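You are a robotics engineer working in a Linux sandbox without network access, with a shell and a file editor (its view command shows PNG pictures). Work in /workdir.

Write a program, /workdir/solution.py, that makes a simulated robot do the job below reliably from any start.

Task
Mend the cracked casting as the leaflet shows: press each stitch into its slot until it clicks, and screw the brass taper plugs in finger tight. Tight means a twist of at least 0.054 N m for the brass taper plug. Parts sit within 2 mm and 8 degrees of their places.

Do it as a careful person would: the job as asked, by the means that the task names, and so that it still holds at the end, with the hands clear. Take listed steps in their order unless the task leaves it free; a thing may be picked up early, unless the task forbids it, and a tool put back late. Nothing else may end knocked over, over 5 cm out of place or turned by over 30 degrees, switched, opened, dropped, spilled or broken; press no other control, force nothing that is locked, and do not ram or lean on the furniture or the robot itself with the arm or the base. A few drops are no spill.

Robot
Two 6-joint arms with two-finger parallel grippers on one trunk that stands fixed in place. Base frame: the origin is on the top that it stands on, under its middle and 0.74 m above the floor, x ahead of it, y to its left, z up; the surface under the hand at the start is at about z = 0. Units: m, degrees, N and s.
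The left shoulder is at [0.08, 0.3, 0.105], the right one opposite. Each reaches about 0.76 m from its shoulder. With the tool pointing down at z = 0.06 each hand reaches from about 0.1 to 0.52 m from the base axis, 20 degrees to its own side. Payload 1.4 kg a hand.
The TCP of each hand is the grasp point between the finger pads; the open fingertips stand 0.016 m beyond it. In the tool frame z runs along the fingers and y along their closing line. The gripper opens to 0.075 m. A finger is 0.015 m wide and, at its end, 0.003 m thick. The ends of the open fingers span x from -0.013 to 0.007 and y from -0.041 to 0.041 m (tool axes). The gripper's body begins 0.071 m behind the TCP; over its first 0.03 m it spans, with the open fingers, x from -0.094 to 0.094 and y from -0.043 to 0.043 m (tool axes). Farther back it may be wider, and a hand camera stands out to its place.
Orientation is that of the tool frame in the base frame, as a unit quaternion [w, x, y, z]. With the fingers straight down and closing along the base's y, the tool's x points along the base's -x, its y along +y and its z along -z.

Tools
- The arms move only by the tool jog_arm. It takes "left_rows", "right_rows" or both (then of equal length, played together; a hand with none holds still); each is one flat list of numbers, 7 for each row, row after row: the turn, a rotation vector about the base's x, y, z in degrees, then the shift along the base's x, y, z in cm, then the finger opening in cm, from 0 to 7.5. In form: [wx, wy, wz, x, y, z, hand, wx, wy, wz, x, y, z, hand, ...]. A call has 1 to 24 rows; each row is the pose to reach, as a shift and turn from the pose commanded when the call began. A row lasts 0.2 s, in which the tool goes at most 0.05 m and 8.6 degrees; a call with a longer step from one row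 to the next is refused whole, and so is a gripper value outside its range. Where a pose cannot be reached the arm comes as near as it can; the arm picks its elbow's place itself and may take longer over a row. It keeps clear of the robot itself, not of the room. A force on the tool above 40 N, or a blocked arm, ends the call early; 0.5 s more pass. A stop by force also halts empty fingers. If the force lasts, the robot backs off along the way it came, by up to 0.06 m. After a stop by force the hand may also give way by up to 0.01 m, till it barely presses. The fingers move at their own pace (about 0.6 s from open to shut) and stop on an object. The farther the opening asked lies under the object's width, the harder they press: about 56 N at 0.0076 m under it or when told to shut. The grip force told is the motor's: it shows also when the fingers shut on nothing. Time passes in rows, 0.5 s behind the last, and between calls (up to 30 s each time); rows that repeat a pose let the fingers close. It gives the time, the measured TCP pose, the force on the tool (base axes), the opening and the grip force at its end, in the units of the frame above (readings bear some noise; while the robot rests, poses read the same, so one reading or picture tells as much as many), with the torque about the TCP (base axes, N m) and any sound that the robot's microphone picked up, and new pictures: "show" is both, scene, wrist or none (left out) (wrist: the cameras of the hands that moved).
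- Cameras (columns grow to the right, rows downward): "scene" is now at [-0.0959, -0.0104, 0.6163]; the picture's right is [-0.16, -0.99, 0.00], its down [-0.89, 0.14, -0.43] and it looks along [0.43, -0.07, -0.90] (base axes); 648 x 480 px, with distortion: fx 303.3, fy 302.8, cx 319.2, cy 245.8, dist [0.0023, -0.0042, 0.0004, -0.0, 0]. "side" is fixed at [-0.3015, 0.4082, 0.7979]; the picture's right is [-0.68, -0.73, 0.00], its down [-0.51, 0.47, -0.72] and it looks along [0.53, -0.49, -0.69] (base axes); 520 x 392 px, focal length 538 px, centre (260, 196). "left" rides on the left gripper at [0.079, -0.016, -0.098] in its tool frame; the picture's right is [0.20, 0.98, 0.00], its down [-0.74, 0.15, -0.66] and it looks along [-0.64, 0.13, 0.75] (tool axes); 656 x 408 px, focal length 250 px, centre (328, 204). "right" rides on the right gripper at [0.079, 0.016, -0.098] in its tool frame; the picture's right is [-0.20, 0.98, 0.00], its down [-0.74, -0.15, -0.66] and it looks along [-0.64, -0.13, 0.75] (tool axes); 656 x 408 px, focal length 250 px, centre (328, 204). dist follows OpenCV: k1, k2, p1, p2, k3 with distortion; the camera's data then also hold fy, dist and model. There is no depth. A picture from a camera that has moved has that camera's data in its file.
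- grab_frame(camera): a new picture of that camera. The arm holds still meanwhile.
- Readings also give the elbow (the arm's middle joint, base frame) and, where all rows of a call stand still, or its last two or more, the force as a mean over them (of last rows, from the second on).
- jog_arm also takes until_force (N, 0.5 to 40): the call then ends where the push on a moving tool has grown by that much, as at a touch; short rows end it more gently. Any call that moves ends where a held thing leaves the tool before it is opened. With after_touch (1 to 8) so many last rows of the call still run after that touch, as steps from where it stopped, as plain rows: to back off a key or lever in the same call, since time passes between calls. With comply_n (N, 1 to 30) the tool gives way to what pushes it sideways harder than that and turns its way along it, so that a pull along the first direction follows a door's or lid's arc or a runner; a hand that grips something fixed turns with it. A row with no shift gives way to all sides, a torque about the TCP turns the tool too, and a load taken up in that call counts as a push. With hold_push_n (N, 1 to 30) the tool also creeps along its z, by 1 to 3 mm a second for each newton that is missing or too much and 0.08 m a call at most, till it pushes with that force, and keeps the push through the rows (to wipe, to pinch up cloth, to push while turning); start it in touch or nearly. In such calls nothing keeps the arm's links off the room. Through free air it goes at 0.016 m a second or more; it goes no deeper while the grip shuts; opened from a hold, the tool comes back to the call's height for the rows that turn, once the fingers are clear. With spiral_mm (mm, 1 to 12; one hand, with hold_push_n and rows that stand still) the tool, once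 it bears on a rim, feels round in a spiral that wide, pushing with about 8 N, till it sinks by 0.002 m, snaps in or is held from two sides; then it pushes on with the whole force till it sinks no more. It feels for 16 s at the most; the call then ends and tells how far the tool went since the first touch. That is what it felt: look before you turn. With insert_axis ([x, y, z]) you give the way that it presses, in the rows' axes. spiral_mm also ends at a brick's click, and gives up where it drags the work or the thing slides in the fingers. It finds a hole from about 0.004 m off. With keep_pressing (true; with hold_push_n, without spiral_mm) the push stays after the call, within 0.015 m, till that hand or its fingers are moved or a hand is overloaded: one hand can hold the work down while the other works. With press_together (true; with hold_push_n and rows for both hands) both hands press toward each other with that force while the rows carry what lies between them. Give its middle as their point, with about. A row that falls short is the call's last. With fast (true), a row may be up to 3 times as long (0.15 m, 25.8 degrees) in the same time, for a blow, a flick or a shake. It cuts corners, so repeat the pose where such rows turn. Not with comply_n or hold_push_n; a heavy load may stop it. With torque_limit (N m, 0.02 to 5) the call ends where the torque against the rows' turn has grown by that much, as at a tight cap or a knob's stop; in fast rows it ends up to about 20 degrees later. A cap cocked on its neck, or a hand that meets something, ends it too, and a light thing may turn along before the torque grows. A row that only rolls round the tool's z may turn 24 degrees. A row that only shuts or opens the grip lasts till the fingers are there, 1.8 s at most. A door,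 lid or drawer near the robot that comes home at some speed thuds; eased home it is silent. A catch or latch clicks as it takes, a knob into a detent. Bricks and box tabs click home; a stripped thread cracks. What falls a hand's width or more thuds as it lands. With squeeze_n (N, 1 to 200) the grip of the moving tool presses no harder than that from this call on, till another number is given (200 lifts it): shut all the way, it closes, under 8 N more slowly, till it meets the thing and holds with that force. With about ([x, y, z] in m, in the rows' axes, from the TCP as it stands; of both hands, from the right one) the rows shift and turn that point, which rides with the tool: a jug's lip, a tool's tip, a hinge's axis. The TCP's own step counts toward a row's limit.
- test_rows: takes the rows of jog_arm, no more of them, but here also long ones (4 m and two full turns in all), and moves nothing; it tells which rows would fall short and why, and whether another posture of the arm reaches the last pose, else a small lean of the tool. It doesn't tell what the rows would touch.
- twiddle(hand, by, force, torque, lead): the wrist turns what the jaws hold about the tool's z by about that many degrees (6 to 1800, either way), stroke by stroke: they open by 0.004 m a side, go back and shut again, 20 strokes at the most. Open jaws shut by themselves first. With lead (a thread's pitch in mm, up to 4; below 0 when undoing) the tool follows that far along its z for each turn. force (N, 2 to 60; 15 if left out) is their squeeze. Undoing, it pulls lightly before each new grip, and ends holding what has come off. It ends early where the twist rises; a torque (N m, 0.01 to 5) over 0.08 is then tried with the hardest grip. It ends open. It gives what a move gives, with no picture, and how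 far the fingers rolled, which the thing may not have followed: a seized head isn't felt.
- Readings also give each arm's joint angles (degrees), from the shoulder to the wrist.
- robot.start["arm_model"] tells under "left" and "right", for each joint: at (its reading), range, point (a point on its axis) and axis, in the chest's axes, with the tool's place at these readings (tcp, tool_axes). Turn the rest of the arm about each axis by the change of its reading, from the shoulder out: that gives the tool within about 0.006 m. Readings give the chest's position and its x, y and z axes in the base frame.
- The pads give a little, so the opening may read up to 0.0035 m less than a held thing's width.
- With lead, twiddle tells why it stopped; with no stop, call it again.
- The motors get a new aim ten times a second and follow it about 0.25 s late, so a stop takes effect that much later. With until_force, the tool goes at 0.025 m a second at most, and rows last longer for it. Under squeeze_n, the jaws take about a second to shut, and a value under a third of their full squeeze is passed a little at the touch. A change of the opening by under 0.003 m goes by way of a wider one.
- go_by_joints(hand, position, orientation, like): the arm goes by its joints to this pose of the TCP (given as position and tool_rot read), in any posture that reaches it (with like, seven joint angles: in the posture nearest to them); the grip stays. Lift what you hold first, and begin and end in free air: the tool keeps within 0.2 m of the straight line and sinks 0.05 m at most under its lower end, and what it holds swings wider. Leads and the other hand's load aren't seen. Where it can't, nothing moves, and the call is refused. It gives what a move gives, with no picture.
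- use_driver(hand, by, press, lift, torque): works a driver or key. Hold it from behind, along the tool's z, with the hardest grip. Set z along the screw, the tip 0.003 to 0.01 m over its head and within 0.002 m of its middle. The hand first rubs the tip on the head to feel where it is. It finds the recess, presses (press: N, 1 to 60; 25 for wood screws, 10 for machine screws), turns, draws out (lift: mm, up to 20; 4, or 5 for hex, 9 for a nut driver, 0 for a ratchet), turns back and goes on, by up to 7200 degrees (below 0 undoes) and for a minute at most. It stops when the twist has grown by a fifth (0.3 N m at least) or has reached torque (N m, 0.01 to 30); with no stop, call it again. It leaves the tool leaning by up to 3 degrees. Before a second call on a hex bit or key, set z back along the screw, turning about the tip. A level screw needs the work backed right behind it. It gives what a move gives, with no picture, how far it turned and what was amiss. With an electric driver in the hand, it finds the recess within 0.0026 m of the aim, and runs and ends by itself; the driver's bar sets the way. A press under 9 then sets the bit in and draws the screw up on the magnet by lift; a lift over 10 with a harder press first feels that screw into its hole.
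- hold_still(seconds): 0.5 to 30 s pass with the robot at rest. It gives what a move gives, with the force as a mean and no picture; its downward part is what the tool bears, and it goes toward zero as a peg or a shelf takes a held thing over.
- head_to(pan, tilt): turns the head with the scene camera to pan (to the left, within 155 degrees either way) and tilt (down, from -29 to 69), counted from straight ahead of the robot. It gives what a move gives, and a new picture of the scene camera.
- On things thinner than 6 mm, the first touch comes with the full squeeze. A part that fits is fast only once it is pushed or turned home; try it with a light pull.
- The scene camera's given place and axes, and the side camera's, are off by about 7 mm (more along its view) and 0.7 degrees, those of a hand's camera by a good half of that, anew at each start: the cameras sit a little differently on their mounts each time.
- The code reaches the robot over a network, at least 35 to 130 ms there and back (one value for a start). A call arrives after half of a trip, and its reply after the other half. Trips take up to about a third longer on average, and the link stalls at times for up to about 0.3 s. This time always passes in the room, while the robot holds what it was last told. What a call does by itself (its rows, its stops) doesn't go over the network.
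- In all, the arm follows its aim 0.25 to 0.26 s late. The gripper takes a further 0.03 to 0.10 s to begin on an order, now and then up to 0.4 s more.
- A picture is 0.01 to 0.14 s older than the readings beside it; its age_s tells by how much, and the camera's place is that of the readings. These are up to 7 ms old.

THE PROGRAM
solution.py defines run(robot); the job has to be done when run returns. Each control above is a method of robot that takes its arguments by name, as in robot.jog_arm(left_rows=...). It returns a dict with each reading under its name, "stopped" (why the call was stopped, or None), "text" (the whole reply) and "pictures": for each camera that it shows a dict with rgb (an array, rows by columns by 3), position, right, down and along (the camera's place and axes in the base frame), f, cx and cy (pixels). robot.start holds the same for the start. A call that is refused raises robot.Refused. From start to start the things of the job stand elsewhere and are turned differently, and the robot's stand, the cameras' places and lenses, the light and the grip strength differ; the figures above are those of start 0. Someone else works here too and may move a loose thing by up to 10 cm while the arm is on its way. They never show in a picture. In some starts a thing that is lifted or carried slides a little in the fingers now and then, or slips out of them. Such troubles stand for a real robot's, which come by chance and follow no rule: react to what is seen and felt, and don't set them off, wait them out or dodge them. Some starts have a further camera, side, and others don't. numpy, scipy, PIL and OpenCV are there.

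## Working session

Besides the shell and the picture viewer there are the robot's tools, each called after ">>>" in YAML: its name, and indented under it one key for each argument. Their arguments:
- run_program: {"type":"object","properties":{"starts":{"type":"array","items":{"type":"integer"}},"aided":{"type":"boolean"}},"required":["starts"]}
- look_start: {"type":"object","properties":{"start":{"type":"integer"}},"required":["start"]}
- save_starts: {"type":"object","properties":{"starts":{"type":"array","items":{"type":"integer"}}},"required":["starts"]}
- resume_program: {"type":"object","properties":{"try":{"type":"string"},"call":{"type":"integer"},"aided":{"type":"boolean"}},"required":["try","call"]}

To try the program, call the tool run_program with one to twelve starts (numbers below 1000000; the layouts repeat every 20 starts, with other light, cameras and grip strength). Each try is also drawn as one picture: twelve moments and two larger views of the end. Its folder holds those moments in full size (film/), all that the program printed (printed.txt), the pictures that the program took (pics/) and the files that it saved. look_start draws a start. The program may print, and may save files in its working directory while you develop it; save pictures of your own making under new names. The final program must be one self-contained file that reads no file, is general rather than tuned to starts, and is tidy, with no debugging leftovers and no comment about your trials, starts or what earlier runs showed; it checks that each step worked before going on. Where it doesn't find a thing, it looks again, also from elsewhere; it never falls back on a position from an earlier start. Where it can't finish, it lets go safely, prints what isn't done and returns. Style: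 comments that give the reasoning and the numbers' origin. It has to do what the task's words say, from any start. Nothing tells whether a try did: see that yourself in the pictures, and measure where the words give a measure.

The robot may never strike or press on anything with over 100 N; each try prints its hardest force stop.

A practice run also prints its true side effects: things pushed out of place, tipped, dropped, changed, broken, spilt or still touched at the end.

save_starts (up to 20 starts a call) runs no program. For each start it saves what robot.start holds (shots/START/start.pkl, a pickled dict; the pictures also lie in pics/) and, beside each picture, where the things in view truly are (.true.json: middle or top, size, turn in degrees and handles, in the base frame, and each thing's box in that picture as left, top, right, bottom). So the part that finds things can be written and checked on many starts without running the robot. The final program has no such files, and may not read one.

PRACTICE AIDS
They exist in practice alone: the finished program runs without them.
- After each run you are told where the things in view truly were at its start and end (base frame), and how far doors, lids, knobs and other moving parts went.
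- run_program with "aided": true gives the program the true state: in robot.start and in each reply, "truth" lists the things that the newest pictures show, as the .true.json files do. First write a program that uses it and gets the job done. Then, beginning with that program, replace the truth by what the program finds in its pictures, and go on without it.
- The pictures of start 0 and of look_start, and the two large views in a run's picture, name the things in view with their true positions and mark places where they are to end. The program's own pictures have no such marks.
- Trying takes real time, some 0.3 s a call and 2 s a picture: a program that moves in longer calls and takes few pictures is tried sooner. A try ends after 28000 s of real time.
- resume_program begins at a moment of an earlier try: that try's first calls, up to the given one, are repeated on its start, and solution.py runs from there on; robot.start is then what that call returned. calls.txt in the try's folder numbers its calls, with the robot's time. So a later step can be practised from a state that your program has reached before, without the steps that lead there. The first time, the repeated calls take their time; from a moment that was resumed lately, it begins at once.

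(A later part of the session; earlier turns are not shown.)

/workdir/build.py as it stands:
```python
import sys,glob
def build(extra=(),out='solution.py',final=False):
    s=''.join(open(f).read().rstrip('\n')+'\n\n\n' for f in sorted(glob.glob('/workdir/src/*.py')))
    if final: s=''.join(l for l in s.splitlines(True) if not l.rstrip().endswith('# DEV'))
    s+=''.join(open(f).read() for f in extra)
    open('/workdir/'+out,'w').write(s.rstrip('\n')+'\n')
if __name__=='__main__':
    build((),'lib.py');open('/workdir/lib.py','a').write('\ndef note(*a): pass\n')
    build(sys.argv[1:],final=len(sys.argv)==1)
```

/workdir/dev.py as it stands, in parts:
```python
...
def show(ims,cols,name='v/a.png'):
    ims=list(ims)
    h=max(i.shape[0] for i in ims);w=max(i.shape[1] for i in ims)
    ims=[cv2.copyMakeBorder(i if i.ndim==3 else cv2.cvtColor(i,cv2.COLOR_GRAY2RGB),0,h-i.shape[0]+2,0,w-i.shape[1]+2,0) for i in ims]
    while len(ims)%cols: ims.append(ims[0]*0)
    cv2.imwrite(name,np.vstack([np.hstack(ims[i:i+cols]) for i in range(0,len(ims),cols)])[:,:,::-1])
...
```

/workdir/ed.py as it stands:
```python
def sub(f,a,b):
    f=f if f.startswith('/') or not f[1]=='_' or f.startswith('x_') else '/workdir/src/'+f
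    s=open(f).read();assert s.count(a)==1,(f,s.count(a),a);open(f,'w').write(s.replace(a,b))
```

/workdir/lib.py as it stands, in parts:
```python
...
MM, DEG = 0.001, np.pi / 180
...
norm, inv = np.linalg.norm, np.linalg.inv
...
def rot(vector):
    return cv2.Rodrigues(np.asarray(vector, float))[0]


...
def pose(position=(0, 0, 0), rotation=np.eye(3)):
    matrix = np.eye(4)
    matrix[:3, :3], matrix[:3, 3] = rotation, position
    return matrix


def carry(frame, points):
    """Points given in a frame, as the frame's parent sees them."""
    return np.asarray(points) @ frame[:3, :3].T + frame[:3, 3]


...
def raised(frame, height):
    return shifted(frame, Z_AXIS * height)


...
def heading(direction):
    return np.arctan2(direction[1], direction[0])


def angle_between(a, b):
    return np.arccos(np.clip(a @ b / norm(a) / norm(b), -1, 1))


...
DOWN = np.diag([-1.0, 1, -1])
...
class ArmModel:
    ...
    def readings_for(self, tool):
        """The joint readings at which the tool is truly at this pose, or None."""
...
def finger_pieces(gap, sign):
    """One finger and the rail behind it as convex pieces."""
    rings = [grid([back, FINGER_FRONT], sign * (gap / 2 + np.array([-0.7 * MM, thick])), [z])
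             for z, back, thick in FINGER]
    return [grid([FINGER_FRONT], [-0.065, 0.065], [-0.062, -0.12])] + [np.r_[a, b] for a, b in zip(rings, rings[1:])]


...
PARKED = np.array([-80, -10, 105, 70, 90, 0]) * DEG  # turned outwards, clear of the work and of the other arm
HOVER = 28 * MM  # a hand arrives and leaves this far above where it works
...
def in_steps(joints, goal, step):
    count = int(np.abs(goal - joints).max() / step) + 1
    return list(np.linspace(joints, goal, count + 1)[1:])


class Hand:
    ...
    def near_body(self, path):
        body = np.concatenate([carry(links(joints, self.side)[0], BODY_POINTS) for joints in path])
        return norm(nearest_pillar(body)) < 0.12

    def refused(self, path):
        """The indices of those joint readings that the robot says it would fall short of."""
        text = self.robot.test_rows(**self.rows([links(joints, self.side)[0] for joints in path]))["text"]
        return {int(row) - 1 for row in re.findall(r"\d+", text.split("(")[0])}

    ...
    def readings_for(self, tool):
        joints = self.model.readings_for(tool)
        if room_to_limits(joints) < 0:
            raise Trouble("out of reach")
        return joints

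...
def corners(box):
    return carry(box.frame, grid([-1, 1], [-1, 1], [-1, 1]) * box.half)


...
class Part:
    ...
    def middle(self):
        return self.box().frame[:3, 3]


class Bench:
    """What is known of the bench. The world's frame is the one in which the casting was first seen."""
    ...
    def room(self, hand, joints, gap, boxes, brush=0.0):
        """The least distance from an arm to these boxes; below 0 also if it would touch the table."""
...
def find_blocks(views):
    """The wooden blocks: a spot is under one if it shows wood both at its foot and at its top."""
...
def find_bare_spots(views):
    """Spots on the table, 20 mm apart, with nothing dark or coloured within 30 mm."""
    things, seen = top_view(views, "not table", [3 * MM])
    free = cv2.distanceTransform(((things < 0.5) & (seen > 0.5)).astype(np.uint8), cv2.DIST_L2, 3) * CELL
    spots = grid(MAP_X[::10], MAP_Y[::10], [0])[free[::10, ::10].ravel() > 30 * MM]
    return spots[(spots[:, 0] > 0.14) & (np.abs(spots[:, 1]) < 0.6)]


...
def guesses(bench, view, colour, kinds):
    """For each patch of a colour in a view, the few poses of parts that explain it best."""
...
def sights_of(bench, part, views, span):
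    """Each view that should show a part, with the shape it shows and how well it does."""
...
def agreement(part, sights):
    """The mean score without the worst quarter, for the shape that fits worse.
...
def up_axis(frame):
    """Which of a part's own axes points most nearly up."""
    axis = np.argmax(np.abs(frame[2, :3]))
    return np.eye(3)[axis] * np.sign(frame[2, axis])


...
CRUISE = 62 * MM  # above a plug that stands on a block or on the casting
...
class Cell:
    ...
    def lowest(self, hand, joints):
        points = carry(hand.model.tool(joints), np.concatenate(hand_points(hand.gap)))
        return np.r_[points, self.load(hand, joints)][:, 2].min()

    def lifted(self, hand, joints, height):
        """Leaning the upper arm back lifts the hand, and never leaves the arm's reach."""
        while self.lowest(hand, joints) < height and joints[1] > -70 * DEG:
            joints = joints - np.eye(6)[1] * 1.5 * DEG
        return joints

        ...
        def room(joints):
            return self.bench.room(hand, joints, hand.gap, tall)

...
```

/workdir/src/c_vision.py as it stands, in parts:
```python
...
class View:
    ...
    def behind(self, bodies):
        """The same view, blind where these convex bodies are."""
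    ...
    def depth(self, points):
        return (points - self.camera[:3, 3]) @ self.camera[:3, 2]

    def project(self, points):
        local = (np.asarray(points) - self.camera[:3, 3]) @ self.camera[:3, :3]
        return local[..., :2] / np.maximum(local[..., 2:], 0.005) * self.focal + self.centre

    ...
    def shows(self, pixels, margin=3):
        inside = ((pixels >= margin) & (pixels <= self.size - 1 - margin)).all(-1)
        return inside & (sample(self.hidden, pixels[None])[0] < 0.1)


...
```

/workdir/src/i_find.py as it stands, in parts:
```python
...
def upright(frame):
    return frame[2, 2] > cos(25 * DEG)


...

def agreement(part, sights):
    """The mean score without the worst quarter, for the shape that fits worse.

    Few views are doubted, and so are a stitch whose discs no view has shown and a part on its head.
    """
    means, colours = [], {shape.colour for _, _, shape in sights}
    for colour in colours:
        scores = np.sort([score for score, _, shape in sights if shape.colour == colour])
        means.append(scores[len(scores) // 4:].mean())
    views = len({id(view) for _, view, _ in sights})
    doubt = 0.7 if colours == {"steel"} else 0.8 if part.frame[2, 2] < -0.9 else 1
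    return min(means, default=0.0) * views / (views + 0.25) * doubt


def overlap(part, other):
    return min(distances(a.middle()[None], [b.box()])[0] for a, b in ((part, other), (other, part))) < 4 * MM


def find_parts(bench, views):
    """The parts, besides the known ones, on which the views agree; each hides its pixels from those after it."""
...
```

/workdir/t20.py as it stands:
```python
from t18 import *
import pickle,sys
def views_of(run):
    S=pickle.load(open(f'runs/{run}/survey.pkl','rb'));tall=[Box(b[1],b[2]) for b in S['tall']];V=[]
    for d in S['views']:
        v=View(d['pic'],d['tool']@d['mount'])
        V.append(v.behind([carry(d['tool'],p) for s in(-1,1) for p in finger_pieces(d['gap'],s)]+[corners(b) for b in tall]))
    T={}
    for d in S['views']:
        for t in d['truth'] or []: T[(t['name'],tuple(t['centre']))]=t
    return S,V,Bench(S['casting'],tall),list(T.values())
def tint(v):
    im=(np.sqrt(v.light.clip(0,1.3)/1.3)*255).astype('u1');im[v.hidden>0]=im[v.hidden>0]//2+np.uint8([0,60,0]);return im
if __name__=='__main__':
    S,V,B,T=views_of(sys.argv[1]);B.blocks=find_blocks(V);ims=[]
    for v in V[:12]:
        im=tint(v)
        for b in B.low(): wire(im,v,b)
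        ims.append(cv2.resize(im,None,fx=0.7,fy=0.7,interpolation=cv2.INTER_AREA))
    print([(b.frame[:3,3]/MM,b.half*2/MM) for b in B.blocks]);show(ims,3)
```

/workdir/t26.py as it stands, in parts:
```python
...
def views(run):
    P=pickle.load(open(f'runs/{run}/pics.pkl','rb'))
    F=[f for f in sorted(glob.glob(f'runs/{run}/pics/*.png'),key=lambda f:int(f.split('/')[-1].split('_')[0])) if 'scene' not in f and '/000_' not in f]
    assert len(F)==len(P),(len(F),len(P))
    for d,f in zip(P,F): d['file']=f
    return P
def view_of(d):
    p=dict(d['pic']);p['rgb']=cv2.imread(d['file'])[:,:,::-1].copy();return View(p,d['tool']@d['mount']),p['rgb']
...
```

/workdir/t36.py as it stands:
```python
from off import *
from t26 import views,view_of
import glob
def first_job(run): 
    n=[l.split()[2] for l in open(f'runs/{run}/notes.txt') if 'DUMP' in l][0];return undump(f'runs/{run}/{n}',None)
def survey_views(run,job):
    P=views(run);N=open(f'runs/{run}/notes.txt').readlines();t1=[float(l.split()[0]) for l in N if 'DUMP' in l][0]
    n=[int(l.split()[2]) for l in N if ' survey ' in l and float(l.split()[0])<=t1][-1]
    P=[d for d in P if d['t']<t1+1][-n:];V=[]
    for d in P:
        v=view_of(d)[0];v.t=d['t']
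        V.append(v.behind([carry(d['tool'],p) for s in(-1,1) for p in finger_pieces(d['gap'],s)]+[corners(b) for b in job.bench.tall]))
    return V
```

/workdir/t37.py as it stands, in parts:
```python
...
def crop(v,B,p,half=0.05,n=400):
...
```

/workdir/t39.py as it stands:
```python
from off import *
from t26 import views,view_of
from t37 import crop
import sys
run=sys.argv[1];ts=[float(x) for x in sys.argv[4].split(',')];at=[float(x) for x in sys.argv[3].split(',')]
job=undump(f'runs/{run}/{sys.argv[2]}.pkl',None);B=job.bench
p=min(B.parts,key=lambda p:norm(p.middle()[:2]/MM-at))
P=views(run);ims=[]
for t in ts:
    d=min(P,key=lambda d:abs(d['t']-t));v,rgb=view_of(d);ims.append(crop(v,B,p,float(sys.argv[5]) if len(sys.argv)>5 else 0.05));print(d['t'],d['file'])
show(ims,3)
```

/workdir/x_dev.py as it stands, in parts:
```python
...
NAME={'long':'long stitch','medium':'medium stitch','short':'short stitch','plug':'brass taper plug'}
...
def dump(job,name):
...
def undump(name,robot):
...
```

```bash
cd /workdir && cat > st.py <<'E'
import re,glob,sys,collections
S=collections.defaultdict(list)
for f in sorted(sum((glob.glob(f'runs/{p}*/notes.txt') for p in sys.argv[1:]),[])):
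    cur=None
    for l in open(f):
        if ' MOVE ' in l:
            cur=None
            if ' insert ' in l:
                v=re.findall(r'\[([^\]]*)\]',l)[1].split();kind=l.split()[3]
                cur=[0,[]];S[kind if kind=='plug' else 'stitch',0 if kind=='plug' else round(abs(float(v[4]))/5)*5].append(cur)
        elif 'LANDED' in l and cur is not None: cur[0]+=1
        elif '  standing' in l and cur is not None: cur[1].append('%s/%s'%tuple(l.split()[2:4]))
for k in sorted(S): print(k,' '.join('%d'%c[0] for c in S[k] if c[0]),'|',' '.join(c[1][0] for c in S[k][:14] if c[0]))
E
python3 st.py 035 034 026 025; for s in 40 43 51 52; do echo == $s; grep -n -B6 -A4 -E "TROUBLE|WITHDRAW" runs/035_start$s/notes.txt | grep -vE "settled|casting (right|left)|moved px" | sed -E 's/stopped in row ([0-9]+) \(([a-z]+) hand\): the force on the tool changed.*got/touch \1/; s/ +/ /g; s/np.float64|array//g' | cut -c1-200; done
```

```text
('plug', 0) 1 1 1 1 1 1 2 1 1 1 1 1 2 1 1 1 1 1 1 1 1 1 1 1 1 1 1 1 1 1 1 1 1 1 1 1 1 1 1 1 1 1 1 2 1 1 1 1 3 1 1 1 1 1 1 | 21/30 29/31 28/33 32/33 33/34 24/29 26/31 24/32 29/33
('stitch', 0) 1 1 1 2 1 1 1 1 1 1 1 2 1 1 1 1 1 1 2 1 2 1 1 2 2 1 1 1 2 2 2 1 2 1 1 1 1 2 1 1 2 1 1 1 1 | 36/37 21/22 20/21 63/63 31/31 42/44 41/42 55/56 26/26 59/59 27/28 54/54
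('stitch', 15) 2 1 6 4 2 1 1 1 3 1 1 1 1 | 21/21 42/42 24/24 27/28 25/25 33/35 28/31 37/37 52/52 29/30 40/42 12/12
('stitch', 30) 1 1 2 1 1 1 1 1 2 | 40/41 34/33 44/45 18/20 12/12 16/22 18/18 39/40 19/20
('stitch', 40) 14 3 1 | 14/30 8/37 9/18
== 40
73- 287 refind medium ['0.98', '0.61', '0.72'] [-1. 0.2 0.8 0. -0.3 0.1] | me [133.8 36.3 9.3] true [127. 45. 9.] y54 t0
76- 295 gripped 8.8 | me [133.8 36.3 8.5] true [127. 45. 9.] y54 t1
77- 298 reply stopped in row 1 (right hand): the held thing left the tool; the commanded pose is now the measured one None
78: 298 TROUBLE the arm was held up
--
114- 377 MOVE 2 medium right insert 2.0 [208.6 -52.5 25.3 -0. -0. 155.8] [ 232.6 -176.8 49.3 -0. -0. -1. ]
116- 400 refind medium ['0.93', '0.59', '0.74'] [-0.7 0.7 -0.8 0.1 -0.2 0.5] | me [202.7 -49.5 7.7] true [197. -40. 9.] y-113 t0
118- 406 reply touch 11 None
119- 408 reply touch 3 None
120: 408 WITHDRAW the fingers met something on the way down [ 0.2 -0. 2.7 -0. -0. -0.2]
121- 411 MOVE 2 medium right insert 3.0 [201.7 -49. 26.2 -6.2 -29.6 -23.2] [ 237.3 -176.8 50.3 -0.3 -30. -0.9]
123- 435 refind medium ['0.96', '0.62', '0.52'] [ 1. -0.9 -0.4 -0. 0.1 -0.4] | me [203.7 -50.4 8.1] true [197. -40. 9.] y-113 t0
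== 43
72- 249 MOVE 1 medium right insert 8.0 [360.2 96. 26.3 3.9 -14.7 29.8] [255. -29.9 50.3 -0.1 -15. -0.4]
74- 270 refind medium ['0.99', '0.59', '0.73'] [-0. 0.9 2. 0. -0. -0.4] | me [349.6 90.8 10.5] true [351. 97. 9.] y-60 t0
76- 275 reply touch 11 None
77- 277 reply touch 1 None
78: 277 WITHDRAW the fingers met something on the way down [ 0.2 0.7 1.9 -0.2 0.8 0.2]
79- 280 MOVE 1 medium right insert 8.0 [341.9 86.5 26.3 3.9 -14.7 29.4] [234. -29.7 50.3 -0.1 -15. -0.4]
81- 284 refind medium ['0.97', '0.57', '0.69'] [-0.6 1.1 0.6 0.1 -0.2 0.2] | me [349. 91.9 9.1] true [351. 97. 9.] y-60 t0
== 51
503- 1433 foot 0.88 12.0 13.3 37 40 | me [ 354.7 -174.5 31.3] true [ 342. -179. 31.] y104 t0
504- 1435 RSS 186 20:15:37 23.8
505- 1435 DUMP fill9.pkl call 845
506- 1435 MOVE 9 plug right set down 8.0 [ 453.7 -334.6 18.8 0. -0. -85.2] [ 209.5 -190. 18.8 0. 0. 0. ]
508- 1441 refind plug ['0.04', '0.00'] [ 0.9 7.2 -0. 0. 0. 0. ] | me [ 454.7 -327.9 6.5] true [ 410. -317. 6.] y-95 t90
509: 1441 TROUBLE the plug part is not where it was
== 52
408- 1135 gripped 12.2 | me [260.5 -7.7 6.5] true [256. 1. 6.] y-64 t90
410- 1145 in fingers 0.89 15 21
412- 1145 watch [ 19.2 0.6 -36.8 35.3 -35.6 -84.9] False | me [212. -48.8 39.9] true [208. -41. 44.] y-180 t1
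414: 1151 TROUBLE the table was not where it should be
416- 1162 in fingers 0.85 17 21
418- 1162 watch [ 19.2 0.6 -36.8 35.3 -35.6 -84.9] False | me [211.3 -45.6 34.2] true [207. -35. 35.] y-102 t86
--
435- 1211 gripped 12.2 | me [210.1 -49.3 6.5] true [210. -43. 6.] y-124 t90
437- 1221 in fingers 0.89 19 21
439- 1221 watch [ 20.9 1.1 -40.8 35. -35.7 -85.1] False | me [210.5 -50.3 39.3] true [206. -41. 46.] y-180 t0
441: 1226 TROUBLE the table was not where it should be
443- 1237 in fingers 0.85 18 21
445- 1237 watch [ 20.9 1.1 -40.8 35. -35.7 -85.1] False | me [208.9 -46.8 36.8] true [205. -34. 39.] y-98 t87
--
454- 1269 survey 4 [('plug', (0.78), ([211.2, -53.3, 6.5]))]
455- 1269 MOVE 8 plug left set down 8.0 [211.3 -35.2 18.3 -37.5 -37.5 -84.3] [ 198.2 -50. 36.1 64.5 -0. -168. ]
457- 1275 refind plug ['0.04', '0.00'] [-9. 15.9 -0. 0. 0. 0. ] | me [202.3 -37.5 6.5] true [164. 32. 6.] y-12 t90
458: 1275 TROUBLE the plug part is not where it was
--
552- 1582 refind plug ['0.71', '0.61'] [ 2. 1.5 0.7 0. -9.4 -0. ] | me [ 424.4 -357.1 7.2] true [ 415. -347. 18.] y91 t0
554- 1588 reply touch 14 None
555- 1589 reply touch 2 None
557- 1592 gripped 0.0 | me [ 424.4 -357.1 6.5] true [ 366. -330. 6.] y109 t90
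558: 1592 WITHDRAW the fingers did not close on the part [-0.3 -0.5 -0.4 -0.1 -0.1 0.2]
559- 1595 MOVE 9 plug right set down 8.0 [ 429.6 -358.9 20. -2.5 -14.9 -19.2] [ 370. -335.5 20. -11.8 -11.8 -89.4]
561- 1599 refind plug ['0.04', '0.00'] [-9.6 -1.1 0. 0. 0. 0. ] | me [ 414.9 -358.2 6.5] true [ 365. -329. 6.] y109 t90
562: 1599 TROUBLE the plug part is not where it was
```

```bash
cd /workdir && cat t37.py | head -20; python3 t39.py 035_start50 fill2 365,155 389,400,420,440,470,500 0.06
```

```text
from t25 import *
from t20 import views_of
def crop(v,B,p,half=0.05,n=400):
    rgb=(np.sqrt(v.light.clip(0,1.3)/1.3)*255).astype('u1');c=p.middle()
    px=v.project(c);r=half*250/v.depth(c);z=n/(2*r)
    M=np.array([[z,0,n/2-z*px[0]],[0,z,n/2-z*px[1]]]);im=cv2.warpAffine(rgb,M,(n,n),flags=cv2.INTER_CUBIC)
    for b,col in [(b,(255,0,0)) for b in B.low()]+[(p.box(),(0,255,0))]:
        C=corners(b)
        if v.depth(C).min()<0.02: continue
        Q=v.project(C)@M[:,:2].T+M[:,2]
        for i in range(8):
            for j in range(i):
                if bin(i^j).count('1')==1: cv2.line(im,tuple(np.int32(Q[i])),tuple(np.int32(Q[j])),col,1)
    return im
if __name__=='__main__':
  ims=[]
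  for run,at in (('018_start10',(338,-419)),('019_start20',(159,-261))):
    B=bench_of(run);V=views_of(run)[1];p=min(B.parts,key=lambda p:norm(p.middle()[:2]/MM-at))
    L=[v for v in V if v.depth(p.middle())>0.05 and v.shows(v.project(p.middle()[None]),20)[0]];L.sort(key=lambda v:norm(v.camera[:3,3]-p.middle()))
    ims+=[crop(v,B,p) for v in L[:3]]Traceback (most recent call last):
  File "/workdir/t39.py", line 10, in <module>
    d=min(P,key=lambda d:abs(d['t']-t));v,rgb=view_of(d);ims.append(crop(v,B,p,float(sys.argv[5]) if len(sys.argv)>5 else 0.05));print(d['t'],d['file'])
                                                                    ~~~~^^^^^^^^^^^^^^^^^^^^^^^^^^^^^^^^^^^^^^^^^^^^^^^^^^^^^^^
  File "/workdir/t37.py", line 4, in crop
    rgb=(np.sqrt(v.light.clip(0,1.3)/1.3)*255).astype('u1');c=p.middle()
                 ^^^^^^^
AttributeError: 'View' object has no attribute 'light'
```

View /workdir/v/a.png

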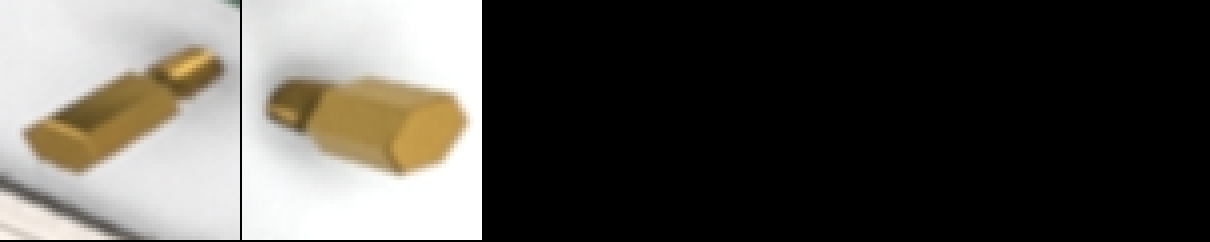

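```bash
cd /workdir && sed -i 's/rgb=(np.sqrt(v.light.clip(0,1.3)\/1.3)\*255).astype(.u1.)/rgb=(np.sqrt((LINEAR[v.rgb]\/v.white).clip(0,1.3)\/1.3)*255).astype("u1")/' t37.py && python3 t39.py 035_start50 fill2 365,155 389,400,420,440,470,500 0.06
```

```text
388.7 runs/035_start50/pics/255_left.png
399.6 runs/035_start50/pics/333_left.png
418.4 runs/035_start50/pics/344_left.png
440.7 runs/035_start50/pics/430_left.png
466.5 runs/035_start50/pics/442_left.png
501.6 runs/035_start50/pics/461_right.png
```

View /workdir/v/a.png

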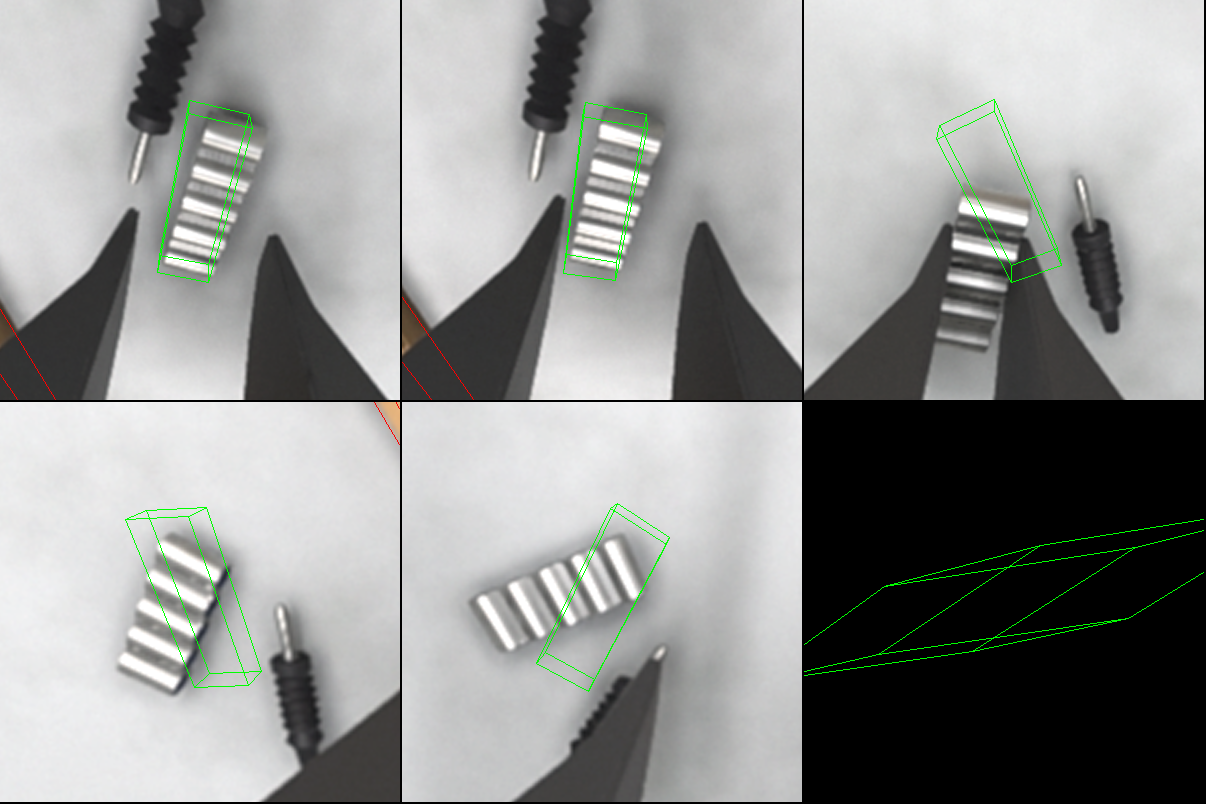

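```bash
cd /workdir && cat > t51.py <<'E'
from t36 import *
from t37 import crop
np.set_printoptions(precision=2,suppress=True,linewidth=170)
def views_between(run,job,t0,t1):
    V=[]
    for d in views(run):
        if t0<d['t']<t1:
            v=view_of(d)[0];v.t=d['t']
            V.append(v.behind([carry(d['tool'],p) for s in(-1,1) for p in finger_pieces(d['gap'],s)]+[corners(b) for b in job.bench.tall]))
    return V
if __name__=='__main__':
    run='035_start50';job=undump(f'runs/{run}/fill2.pkl',None);B=job.bench
    B.parts=[p for p in B.parts if not(p.kind=='medium' and p.place is None)]
    V=views_between(run,job,430,566)
    G=[p for v in V for c in ('blue','steel') for p in guesses(B,v,c,['medium']) if norm(p.middle()[:2]/MM-(375,155))<20]
    for p in G: p.S=sights_of(B,p,V,3);p.score=agreement(p,p.S)
    G.sort(key=lambda p:-p.score);seen=set()
    for p in G:
        k=tuple(up_axis(p.frame))+(round(heading(p.frame[:3,2])),)
        if k in seen: continue
        seen.add(k);print(p.middle()/MM,up_axis(p.frame),p.frame[:3,2],'%.2f'%p.score)
        for c in ('blue','steel'): print('    ',c,np.array([s for s,v,sh in p.S if sh.colour==c]))
    p=G[0]
    show([crop(v,B,p,0.04,240) for v in V if v.depth(p.middle())>0.05 and v.shows(v.project(p.middle()[None]))[0]][:15],5)
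E
python3 t51.py
```

```text
[373.9  156.64   8.47] [-0. -0. -1.] [ 0. -0. -1.] 0.44
     blue []
     steel [0.61 0.6  0.31 0.52 0.51 0.82 0.56 0.67 0.78]
[373.75 158.22   8.48] [-0. -0. -1.] [-0.  0. -1.] 0.43
     blue []
     steel [0.63 0.55 0.04 0.53 0.47 0.81 0.58 0.73 0.59]
[378.3  149.35   8.47] [-0. -0. -1.] [ 0. -0. -1.] 0.41
     blue []
     steel [0.46 0.66 0.45 0.53 0.59 0.53 0.62 0.65]
[374.19 149.88   8.5 ] [-0. -0. -1.] [-0. -0. -1.] 0.40
     blue []
     steel [0.49 0.68 0.45 0.48 0.64 0.46 0.   0.78]
[375.43 149.11   8.49] [-0. -0. -1.] [-0.  0. -1.] 0.39
     blue []
     steel [0.48 0.68 0.47 0.49 0.6  0.46 0.   0.77]
[374.93 155.65   5.09] [0. 1. 0.] [-0.5   0.87  0.  ] 0.27
     blue [0.28]
     steel [0.86 0.63 0.1  0.24 0.69 0.87 0.89 0.35 0.92]
[367.66 159.2   26.01] [-1. -0. -0.] [0.82 0.58 0.  ] 0.16
     blue []
     steel [0.5  0.2  0.15 0.   0.45 0.   0.11]
[365.88 158.47  25.99] [-1. -0. -0.] [ 0.98  0.22 -0.  ] 0.13
     blue []
     steel [0.41 0.14 0.18 0.   0.41 0.   0.  ]
[356.36 148.94  26.01] [-1. -0. -0.] [-0.44  0.9   0.  ] 0.04
     blue [0.06 0.03 0.02]
     steel [0.   0.28 0.31 0.11 0.31 0.23 0.56 0.3  0.  ]
[366.13 158.34  26.  ] [-1. -0. -0.] [-0.98 -0.2   0.  ] 0.00
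     blue [-0.  0.  0.  0.]
     steel [0.4  0.15 0.19 0.   0.   0.  ]
[374.88 155.61   5.1 ] [-0. -1. -0.] [ 0.5  -0.87 -0.  ] 0.00
     blue [0. 0. 0.]
     steel [0.86 0.63 0.1  0.24 0.69 0.87 0.89 0.36 0.92]
[356.34 148.95  26.01] [-1. -0. -0.] [ 0.44 -0.9  -0.  ] 0.00
     blue [0. 0. 0.]
     steel [0.   0.28 0.31 0.11 0.31 0.23 0.56 0.3  0.  ]
```

View /workdir/v/a.png

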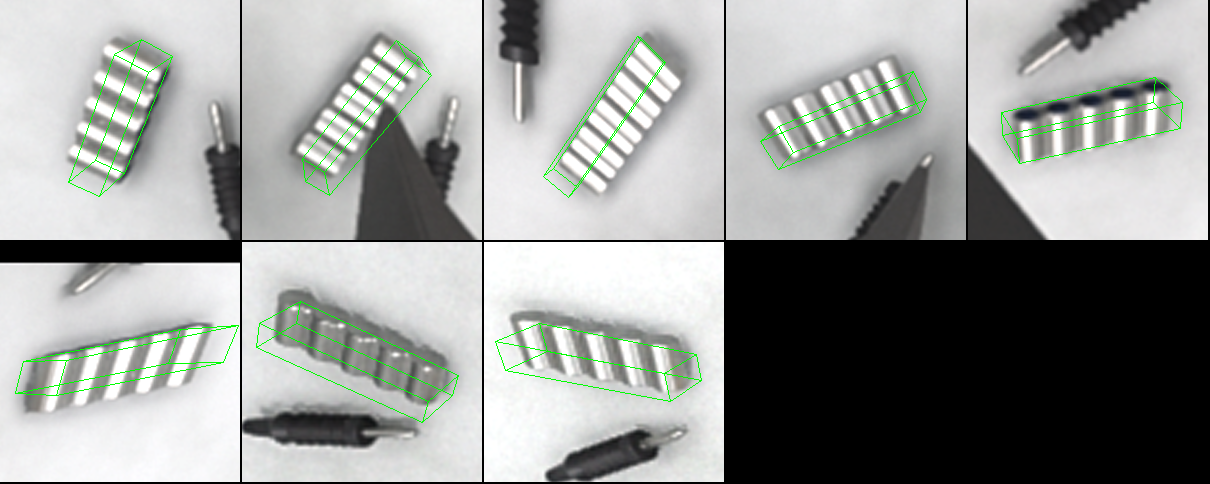

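```bash
cd /workdir && cat > t52.py <<'E'
from t36 import *
np.set_printoptions(precision=1,suppress=True,linewidth=170)
run='035_start50';job=undump(f'runs/{run}/fill2.pkl',None);B=job.bench;h=job.hands[1]
T=lambda v:pose(np.array(v[:3])*MM,rot(np.array(v[3:])*DEG)@DOWN)
a=h.readings_for(raised(T([369.6,149.8,18.3,0,0,30]),HOVER));b=h.readings_for(raised(T([366.4,162.1,17.8,-25,-43.5,-56.1]),HOVER))
print(a/DEG,b/DEG);h.gap=0.033
tall=B.tall;room=lambda j:B.room(h,j,h.gap,tall)
print(room(a)/MM,room(b)/MM)
roomy=np.r_[(a[0]+b[0])/2,PARKED[1:]]
for middle,height in product(([],[roomy]),CRUISE+np.array([0,20,45,75,110])*MM):
    C=[job.lifted(h,j,height) for j in [a,*middle,b]]
    across=[s for p,q in zip(C,C[1:]) for s in in_steps(p,q,3*DEG)]
    path=in_steps(a,C[0],3*DEG)+across+in_steps(C[-1],b,3*DEG)
    print(len(middle),height,'low %.0f room %.0f'%(min(job.lowest(h,j) for j in across)/MM,min(room(j) for j in path)/MM),h.near_body(path),h.refused(path),C[-1]/DEG)
E
python3 t52.py; sed -n '330,345p;405,432p' runs/035_start50/calls.txt | cut -c1-150
```

```text
[19.7 23.7 93.8 62.2 89.6 50. ] [ 11.8  -4.6 136.5  10.6  56.5 -36. ]
57.345525194788536 6.914898877741765
0 0.062 low 59 room 4 False set() [ 11.8 -12.1 136.5  10.6  56.5 -36. ]
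0 0.082 low 80 room 4 False set() [ 11.8 -16.6 136.5  10.6  56.5 -36. ]
0 0.107 low 109 room 4 False set() [ 11.8 -24.1 136.5  10.6  56.5 -36. ]
0 0.137 low 141 room 4 False set() [ 11.8 -33.1 136.5  10.6  56.5 -36. ]
0 0.172 low 176 room 4 False set() [ 11.8 -43.6 136.5  10.6  56.5 -36. ]
1 0.062 low 67 room 4 True set() [ 11.8 -12.1 136.5  10.6  56.5 -36. ]
1 0.082 low 83 room 4 True set() [ 11.8 -16.6 136.5  10.6  56.5 -36. ]
1 0.107 low 109 room 4 True set() [ 11.8 -24.1 136.5  10.6  56.5 -36. ]
1 0.137 low 136 room 4 True set() [ 11.8 -33.1 136.5  10.6  56.5 -36. ]
1 0.172 low 174 room 4 True set() [ 11.8 -43.6 136.5  10.6  56.5 -36. ]
330 429.7 s test_rows
331 429.8 s test_rows
332 429.9 s test_rows
333 430.0 s test_rows
334 430.1 s test_rows
335 430.2 s test_rows
336 430.3 s test_rows
337 430.4 s test_rows
338 430.5 s test_rows
339 430.6 s test_rows
340 430.6 s test_rows
341 430.7 s test_rows
342 430.8 s test_rows
343 430.9 s test_rows
344 431.0 s test_rows
345 431.1 s test_rows
405 476.7 s jog_arm
406 477.7 s jog_arm
407 480.4 s test_rows
408 480.5 s test_rows
409 484.3 s jog_arm
410 485.3 s jog_arm
411 485.5 s test_rows
412 487.5 s jog_arm
413 488.5 s jog_arm
414 488.7 s test_rows
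415 493.9 s jog_arm
416 497.3 s jog_arm
417 497.4 s test_rows
418 500.6 s jog_arm
419 501.6 s jog_arm
420 505.9 s jog_arm
421 506.9 s jog_arm
422 512.8 s jog_arm
423 513.8 s jog_arm
424 519.0 s jog_arm
425 523.0 s jog_arm
426 524.0 s jog_arm
427 529.2 s jog_arm
428 530.2 s jog_arm
429 533.9 s jog_arm
430 534.9 s jog_arm
431 543.4 s jog_arm
432 544.4 s jog_arm
```

```bash
cd /workdir && cat > t53.py <<'E'
from t36 import *
from t37 import crop
import sys
np.set_printoptions(precision=2,suppress=True,linewidth=170)
ims=[]
for run,at in (('035_start52',(422,-355)),('035_start51',(445,-335)),('026_start34',(460,-330))):
    job=first_job(run);V=survey_views(run,job);B0=job.bench;B=Bench(B0.casting,B0.tall);B.blocks=B0.blocks;print(run,len(V))
    G=[p for v in V for p in guesses(B,v,'brass',['plug']) if norm(p.middle()[:2]/MM-at)<28]
    for p in G: p.S=sights_of(B,p,V,3);p.score=agreement(p,p.S)
    G.sort(key=lambda p:-p.score);seen=set()
    for p in G:
        k=tuple(up_axis(p.frame))
        if k in seen: continue
        seen.add(k);print('  ',p.middle()/MM,p.frame[:3,2],'%.2f'%p.score,np.array([s for s,v,sh in p.S]),[int(heading(v.camera[:3,3]-p.middle())/DEG) for s,v,sh in p.S])
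    p=G[0];L=[crop(v,B,p,0.04,240) for v in V if v.depth(p.middle())>0.05 and v.shows(v.project(p.middle()[None]))[0]][:4]
    ims+=L+[0*L[0]]*(4-len(L))
show(ims,4)
E
python3 t53.py
```

```text
035_start52 12
   [ 431.8  -349.91    6.56] [1.   0.08 0.  ] 0.70 [0.88] [-175]
   [ 415.53 -351.05   17.94] [-0.  0.  1.] 0.68 [0.85] [-175]
   [ 417.4  -350.77   17.98] [ 0. -0. -1.] 0.52 [0.81] [-175]
035_start51 12
   [ 453.99 -335.15    6.59] [1.   0.08 0.  ] 0.72 [0.9] [-175]
   [ 439.58 -336.37   17.98] [-0.  0.  1.] 0.68 [0.84] [-175]
   [ 441.74 -336.55   18.01] [-0. -0. -1.] 0.51 [0.8] [-175]
026_start34 12
   [ 465.35 -326.95    6.48] [0.94 0.33 0.  ] 0.50 [0.87 0.75 0.01] [-156, -161, -79]
   [ 454.35 -333.85   17.97] [-0.  0.  1.] 0.45 [0.88 0.55 0.03] [-156, -162, -51]
   [ 459.53 -331.67   18.02] [ 0. -0. -1.] 0.02 [0.02] [-64]
```

View /workdir/v/a.png

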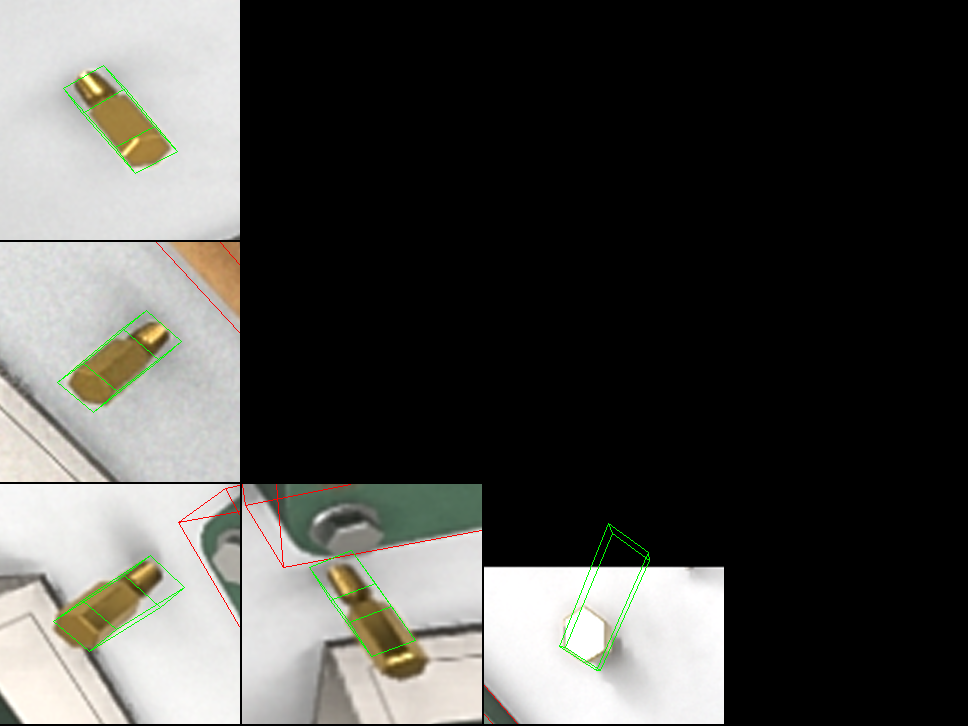

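```bash
cd /workdir && python3 - <<'E'
from ed import sub
s=open('src/i_find.py').read()
a=s.index('def agreement(');b=s.index('def overlap(')
s=s[:a]+'''def agreement(part, sights):
    """How well the views bear a part out, from 0 to 1; glare spoils some, so the worst are left out.

    From one side alone, a plug that stands looks like one that lies. Parts mostly stand.
    """
    if not sights:
        return 0.0
    own, steel = (np.sort([score for score, _, shape in sights if (shape.colour == "steel") == bare]) for bare in (False, True))
    if len(steel):  # the discs, now in shadow, tell little more than which way round the stitch lies
        score = steel[len(steel) // 2:].mean() * (0.6 + 0.4 * min(own[-1] / 0.4, 1) if len(own) else 0.7)
    else:
        score = own[len(own) // 4:].mean()
    rays = [view.camera[:3, 3] - part.middle() for view in {view for _, view, _ in sights}]
    one_sided = max(angle_between(a, b) for a, b in product(rays, rays)) < 25 * DEG
    return score * (0.72 if one_sided else len(rays) / (len(rays) + 0.25)) * (1 if upright(part.frame) else 0.9)


'''+s[b:]
open('src/i_find.py','w').write(s)
E
python3 build.py x_dev.py; cat > t54.py <<'E'
# offline survey against truth, with stance
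from t36 import *
from t51 import views_between
import time,sys
from multiprocessing import Pool
np.set_printoptions(precision=0,suppress=True,linewidth=170)
KIND={v:k for k,v in NAME.items()}
def judge(parts,P):
    T={}
    for d in P:
        for t in d['truth'] or []:
            if t['name'] in KIND: T[tuple(np.round(np.array(t['centre'])/MM/3))]=t
    T=list(T.values());out=[];pairs=[(p,min([t for t in T if KIND[t['name']]==p.kind],key=lambda t:norm(t['centre']-p.middle()),default=None)) for p in parts]
    off=np.median([t['centre']-p.middle() for p,t in pairs if t],0) if len(pairs)>3 else 0
    for p,t in pairs:
        e=norm(t['centre']-p.middle()-off)/MM if t else 999;tilt=np.arccos(p.frame[2,2].clip(-1,1))/DEG
        bad=e>(6 if len(pairs)>3 else 12) or abs(tilt-t['tilt'])>20
        out.append('%s%.2f'%(p.kind[0],p.score)+('/%d'%tilt if tilt>20 else '')+('<<BAD %.0f t%s %s>>'%(e,t and t['tilt'],p.middle()/MM) if bad else ''))
    return ' '.join(out)
def one(run):
    if ':' in run:
        run,fill,kind,t0,t1=run.split(':');job=undump(f'runs/{run}/{fill}.pkl',None);B=job.bench;V=views_between(run,job,float(t0),float(t1))
        B.parts=[p for p in B.parts if p.kind!=kind or p.place is not None];found=find_parts(B,V)
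    else:
        job=first_job(run);V=survey_views(run,job);B0=job.bench
        B=Bench(B0.casting,B0.tall);B.blocks=find_blocks(V);B.bare=find_bare_spots(V);B.parts=found=find_parts(B,V)
        pickle.dump(B,open(f'v/bench_{run}.pkl','wb'))
    return '%s %dv %d: '%(run,len(V),len(found))+judge(found,[d for d in views(run) if V[0].t<=d['t']<=V[-1].t])
if __name__=='__main__':
    runs=sys.argv[1:] or sorted(r[5:] for r in glob.glob('runs/02[56]_*')+glob.glob('runs/035_*') if glob.glob(r+'/fill*.pkl'))+['035_start50:fill2:medium:%d:%d'%t for t in((430,480),(430,566),(650,790),(940,1072))]
    with Pool(2) as P:
        for s in P.imap(one,runs): print(s,flush=True)
E
time python3 t54.py
```

```text
025_start0 12v 10: p0.80 p0.79 p0.77 l0.75 m0.72 p0.72 s0.68 s0.59 p0.51/89 m0.51
025_start11 12v 10: p0.82 s0.82 l0.80 p0.79 p0.75 p0.72 p0.71 m0.68 s0.59 m0.54
025_start15 12v 10: m0.82 p0.81 p0.81 p0.81 s0.79 p0.78 m0.76 p0.76 s0.60<<BAD 29 t0 [212. 198.  29.]>> l0.64<<BAD 15 t0 [397. 150.   9.]>>
025_start5 12v 10: p0.83 m0.82 p0.82 p0.81 p0.80 l0.79 p0.79 s0.77 s0.74 m0.72
025_start6 12v 10: s0.85 p0.83 p0.79 p0.78 m0.77 p0.76 p0.76 l0.74 m0.68 s0.52
025_start7 12v 10: m0.81 l0.80 p0.79 p0.79 s0.78 p0.78 m0.76 p0.76 p0.75 s0.74
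025_start9 12v 10: s0.83 p0.81 m0.81 p0.80 p0.80 p0.78 m0.75 p0.75 s0.73 l0.70
026_start20 12v 10: s0.84 s0.82 p0.79 p0.78 p0.78 m0.74 p0.66 l0.65 m0.64 p0.47/89
026_start21 12v 10: m0.82 l0.82 p0.80 s0.80 p0.79 p0.79 s0.79 p0.76 p0.75 m0.71
026_start22 12v 10: m0.85 s0.82 p0.77 p0.77 p0.75 s0.74 m0.72 p0.70/90 l0.59 p0.64
026_start23 12v 10: l0.84 s0.83 s0.81 p0.80 p0.79 m0.79 p0.79 m0.78 p0.78 p0.73
026_start24 12v 10: s0.86 m0.82 s0.82 l0.81 p0.81 p0.81 p0.80 m0.78 p0.74 p0.59
026_start30 12v 10: p0.84 m0.82 s0.81 s0.80 p0.80 l0.77 p0.69/90 p0.68/89 p0.68 m0.49/89
026_start31 12v 10: p0.87 s0.86 p0.84 p0.80 l0.80 p0.80 s0.78 m0.71 m0.66 p0.60
026_start32 12v 10: p0.83 p0.82 p0.80<<BAD 6 t0 [ 413. -433.   18.]>> m0.79 s0.75 p0.75 m0.74 s0.69 p0.66/90 l0.64
026_start34 12v 10: p0.82 s0.79 l0.78 s0.78 p0.77 m0.77 m0.72 p0.71 p0.68/90 p0.45/89<<BAD 13 t0 [ 465. -329.    7.]>>
026_start37 12v 10: l0.84 s0.83 p0.81 m0.80 s0.80 p0.75 p0.71 p0.75 m0.68 p0.67
026_start38 32v 10: l0.87 p0.87 s0.86 p0.84 p0.84 m0.83 p0.83 p0.81 m0.77 s0.61/89
026_start39 12v 10: p0.85 p0.84 s0.83 p0.82 p0.80 s0.78 m0.77 m0.74 l0.72 p0.65
035_start40 16v 10: l0.82 s0.82 m0.82 p0.82 s0.79 p0.79 p0.78 p0.73<<BAD 7 t0 [ 326. -489.   18.]>> m0.72 p0.56/90
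035_start42 16v 10: s0.82 p0.82 m0.81 p0.76 m0.75 p0.73 s0.69 p0.73/90 p0.65 l0.58
035_start43 12v 10: s0.85 l0.82 p0.81 m0.81 s0.80 m0.79 p0.79 p0.78 p0.72 p0.67
035_start44 12v 10: s0.85 p0.84 s0.83 p0.83 p0.81 p0.79 p0.79 l0.72 m0.72 m0.66
035_start50 24v 10: s0.88 p0.84 s0.83 p0.83 m0.82 l0.78 p0.73 p0.72/90 p0.69/90 m0.58/90
035_start51 12v 10: s0.87 p0.83 p0.80 l0.79 p0.78 p0.78 m0.70 s0.69 m0.66 p0.61
035_start52 12v 10: p0.84 m0.83 p0.81 l0.79 p0.77 s0.76 s0.72 p0.62 m0.60 p0.56/89
035_start54 12v 10: p0.81 m0.79 l0.78 s0.77 p0.77 p0.76 p0.71 s0.70 m0.63 p0.54/89
035_start58 16v 10: p0.83 s0.80 p0.79 p0.79 p0.79 p0.78 m0.78 l0.76 m0.74 s0.61/89
035_start59 12v 10: s0.84 m0.83 s0.82 l0.81 p0.80 p0.80 m0.79 p0.76 p0.77 p0.74
035_start50 8v 1: m0.63/90
035_start50 20v 1: m0.66/90
035_start50 20v 1: m0.76/90
035_start50 16v 1: m0.76/89
real	1m30.668s
user	2m54.765s
sys	0m1.230s
```

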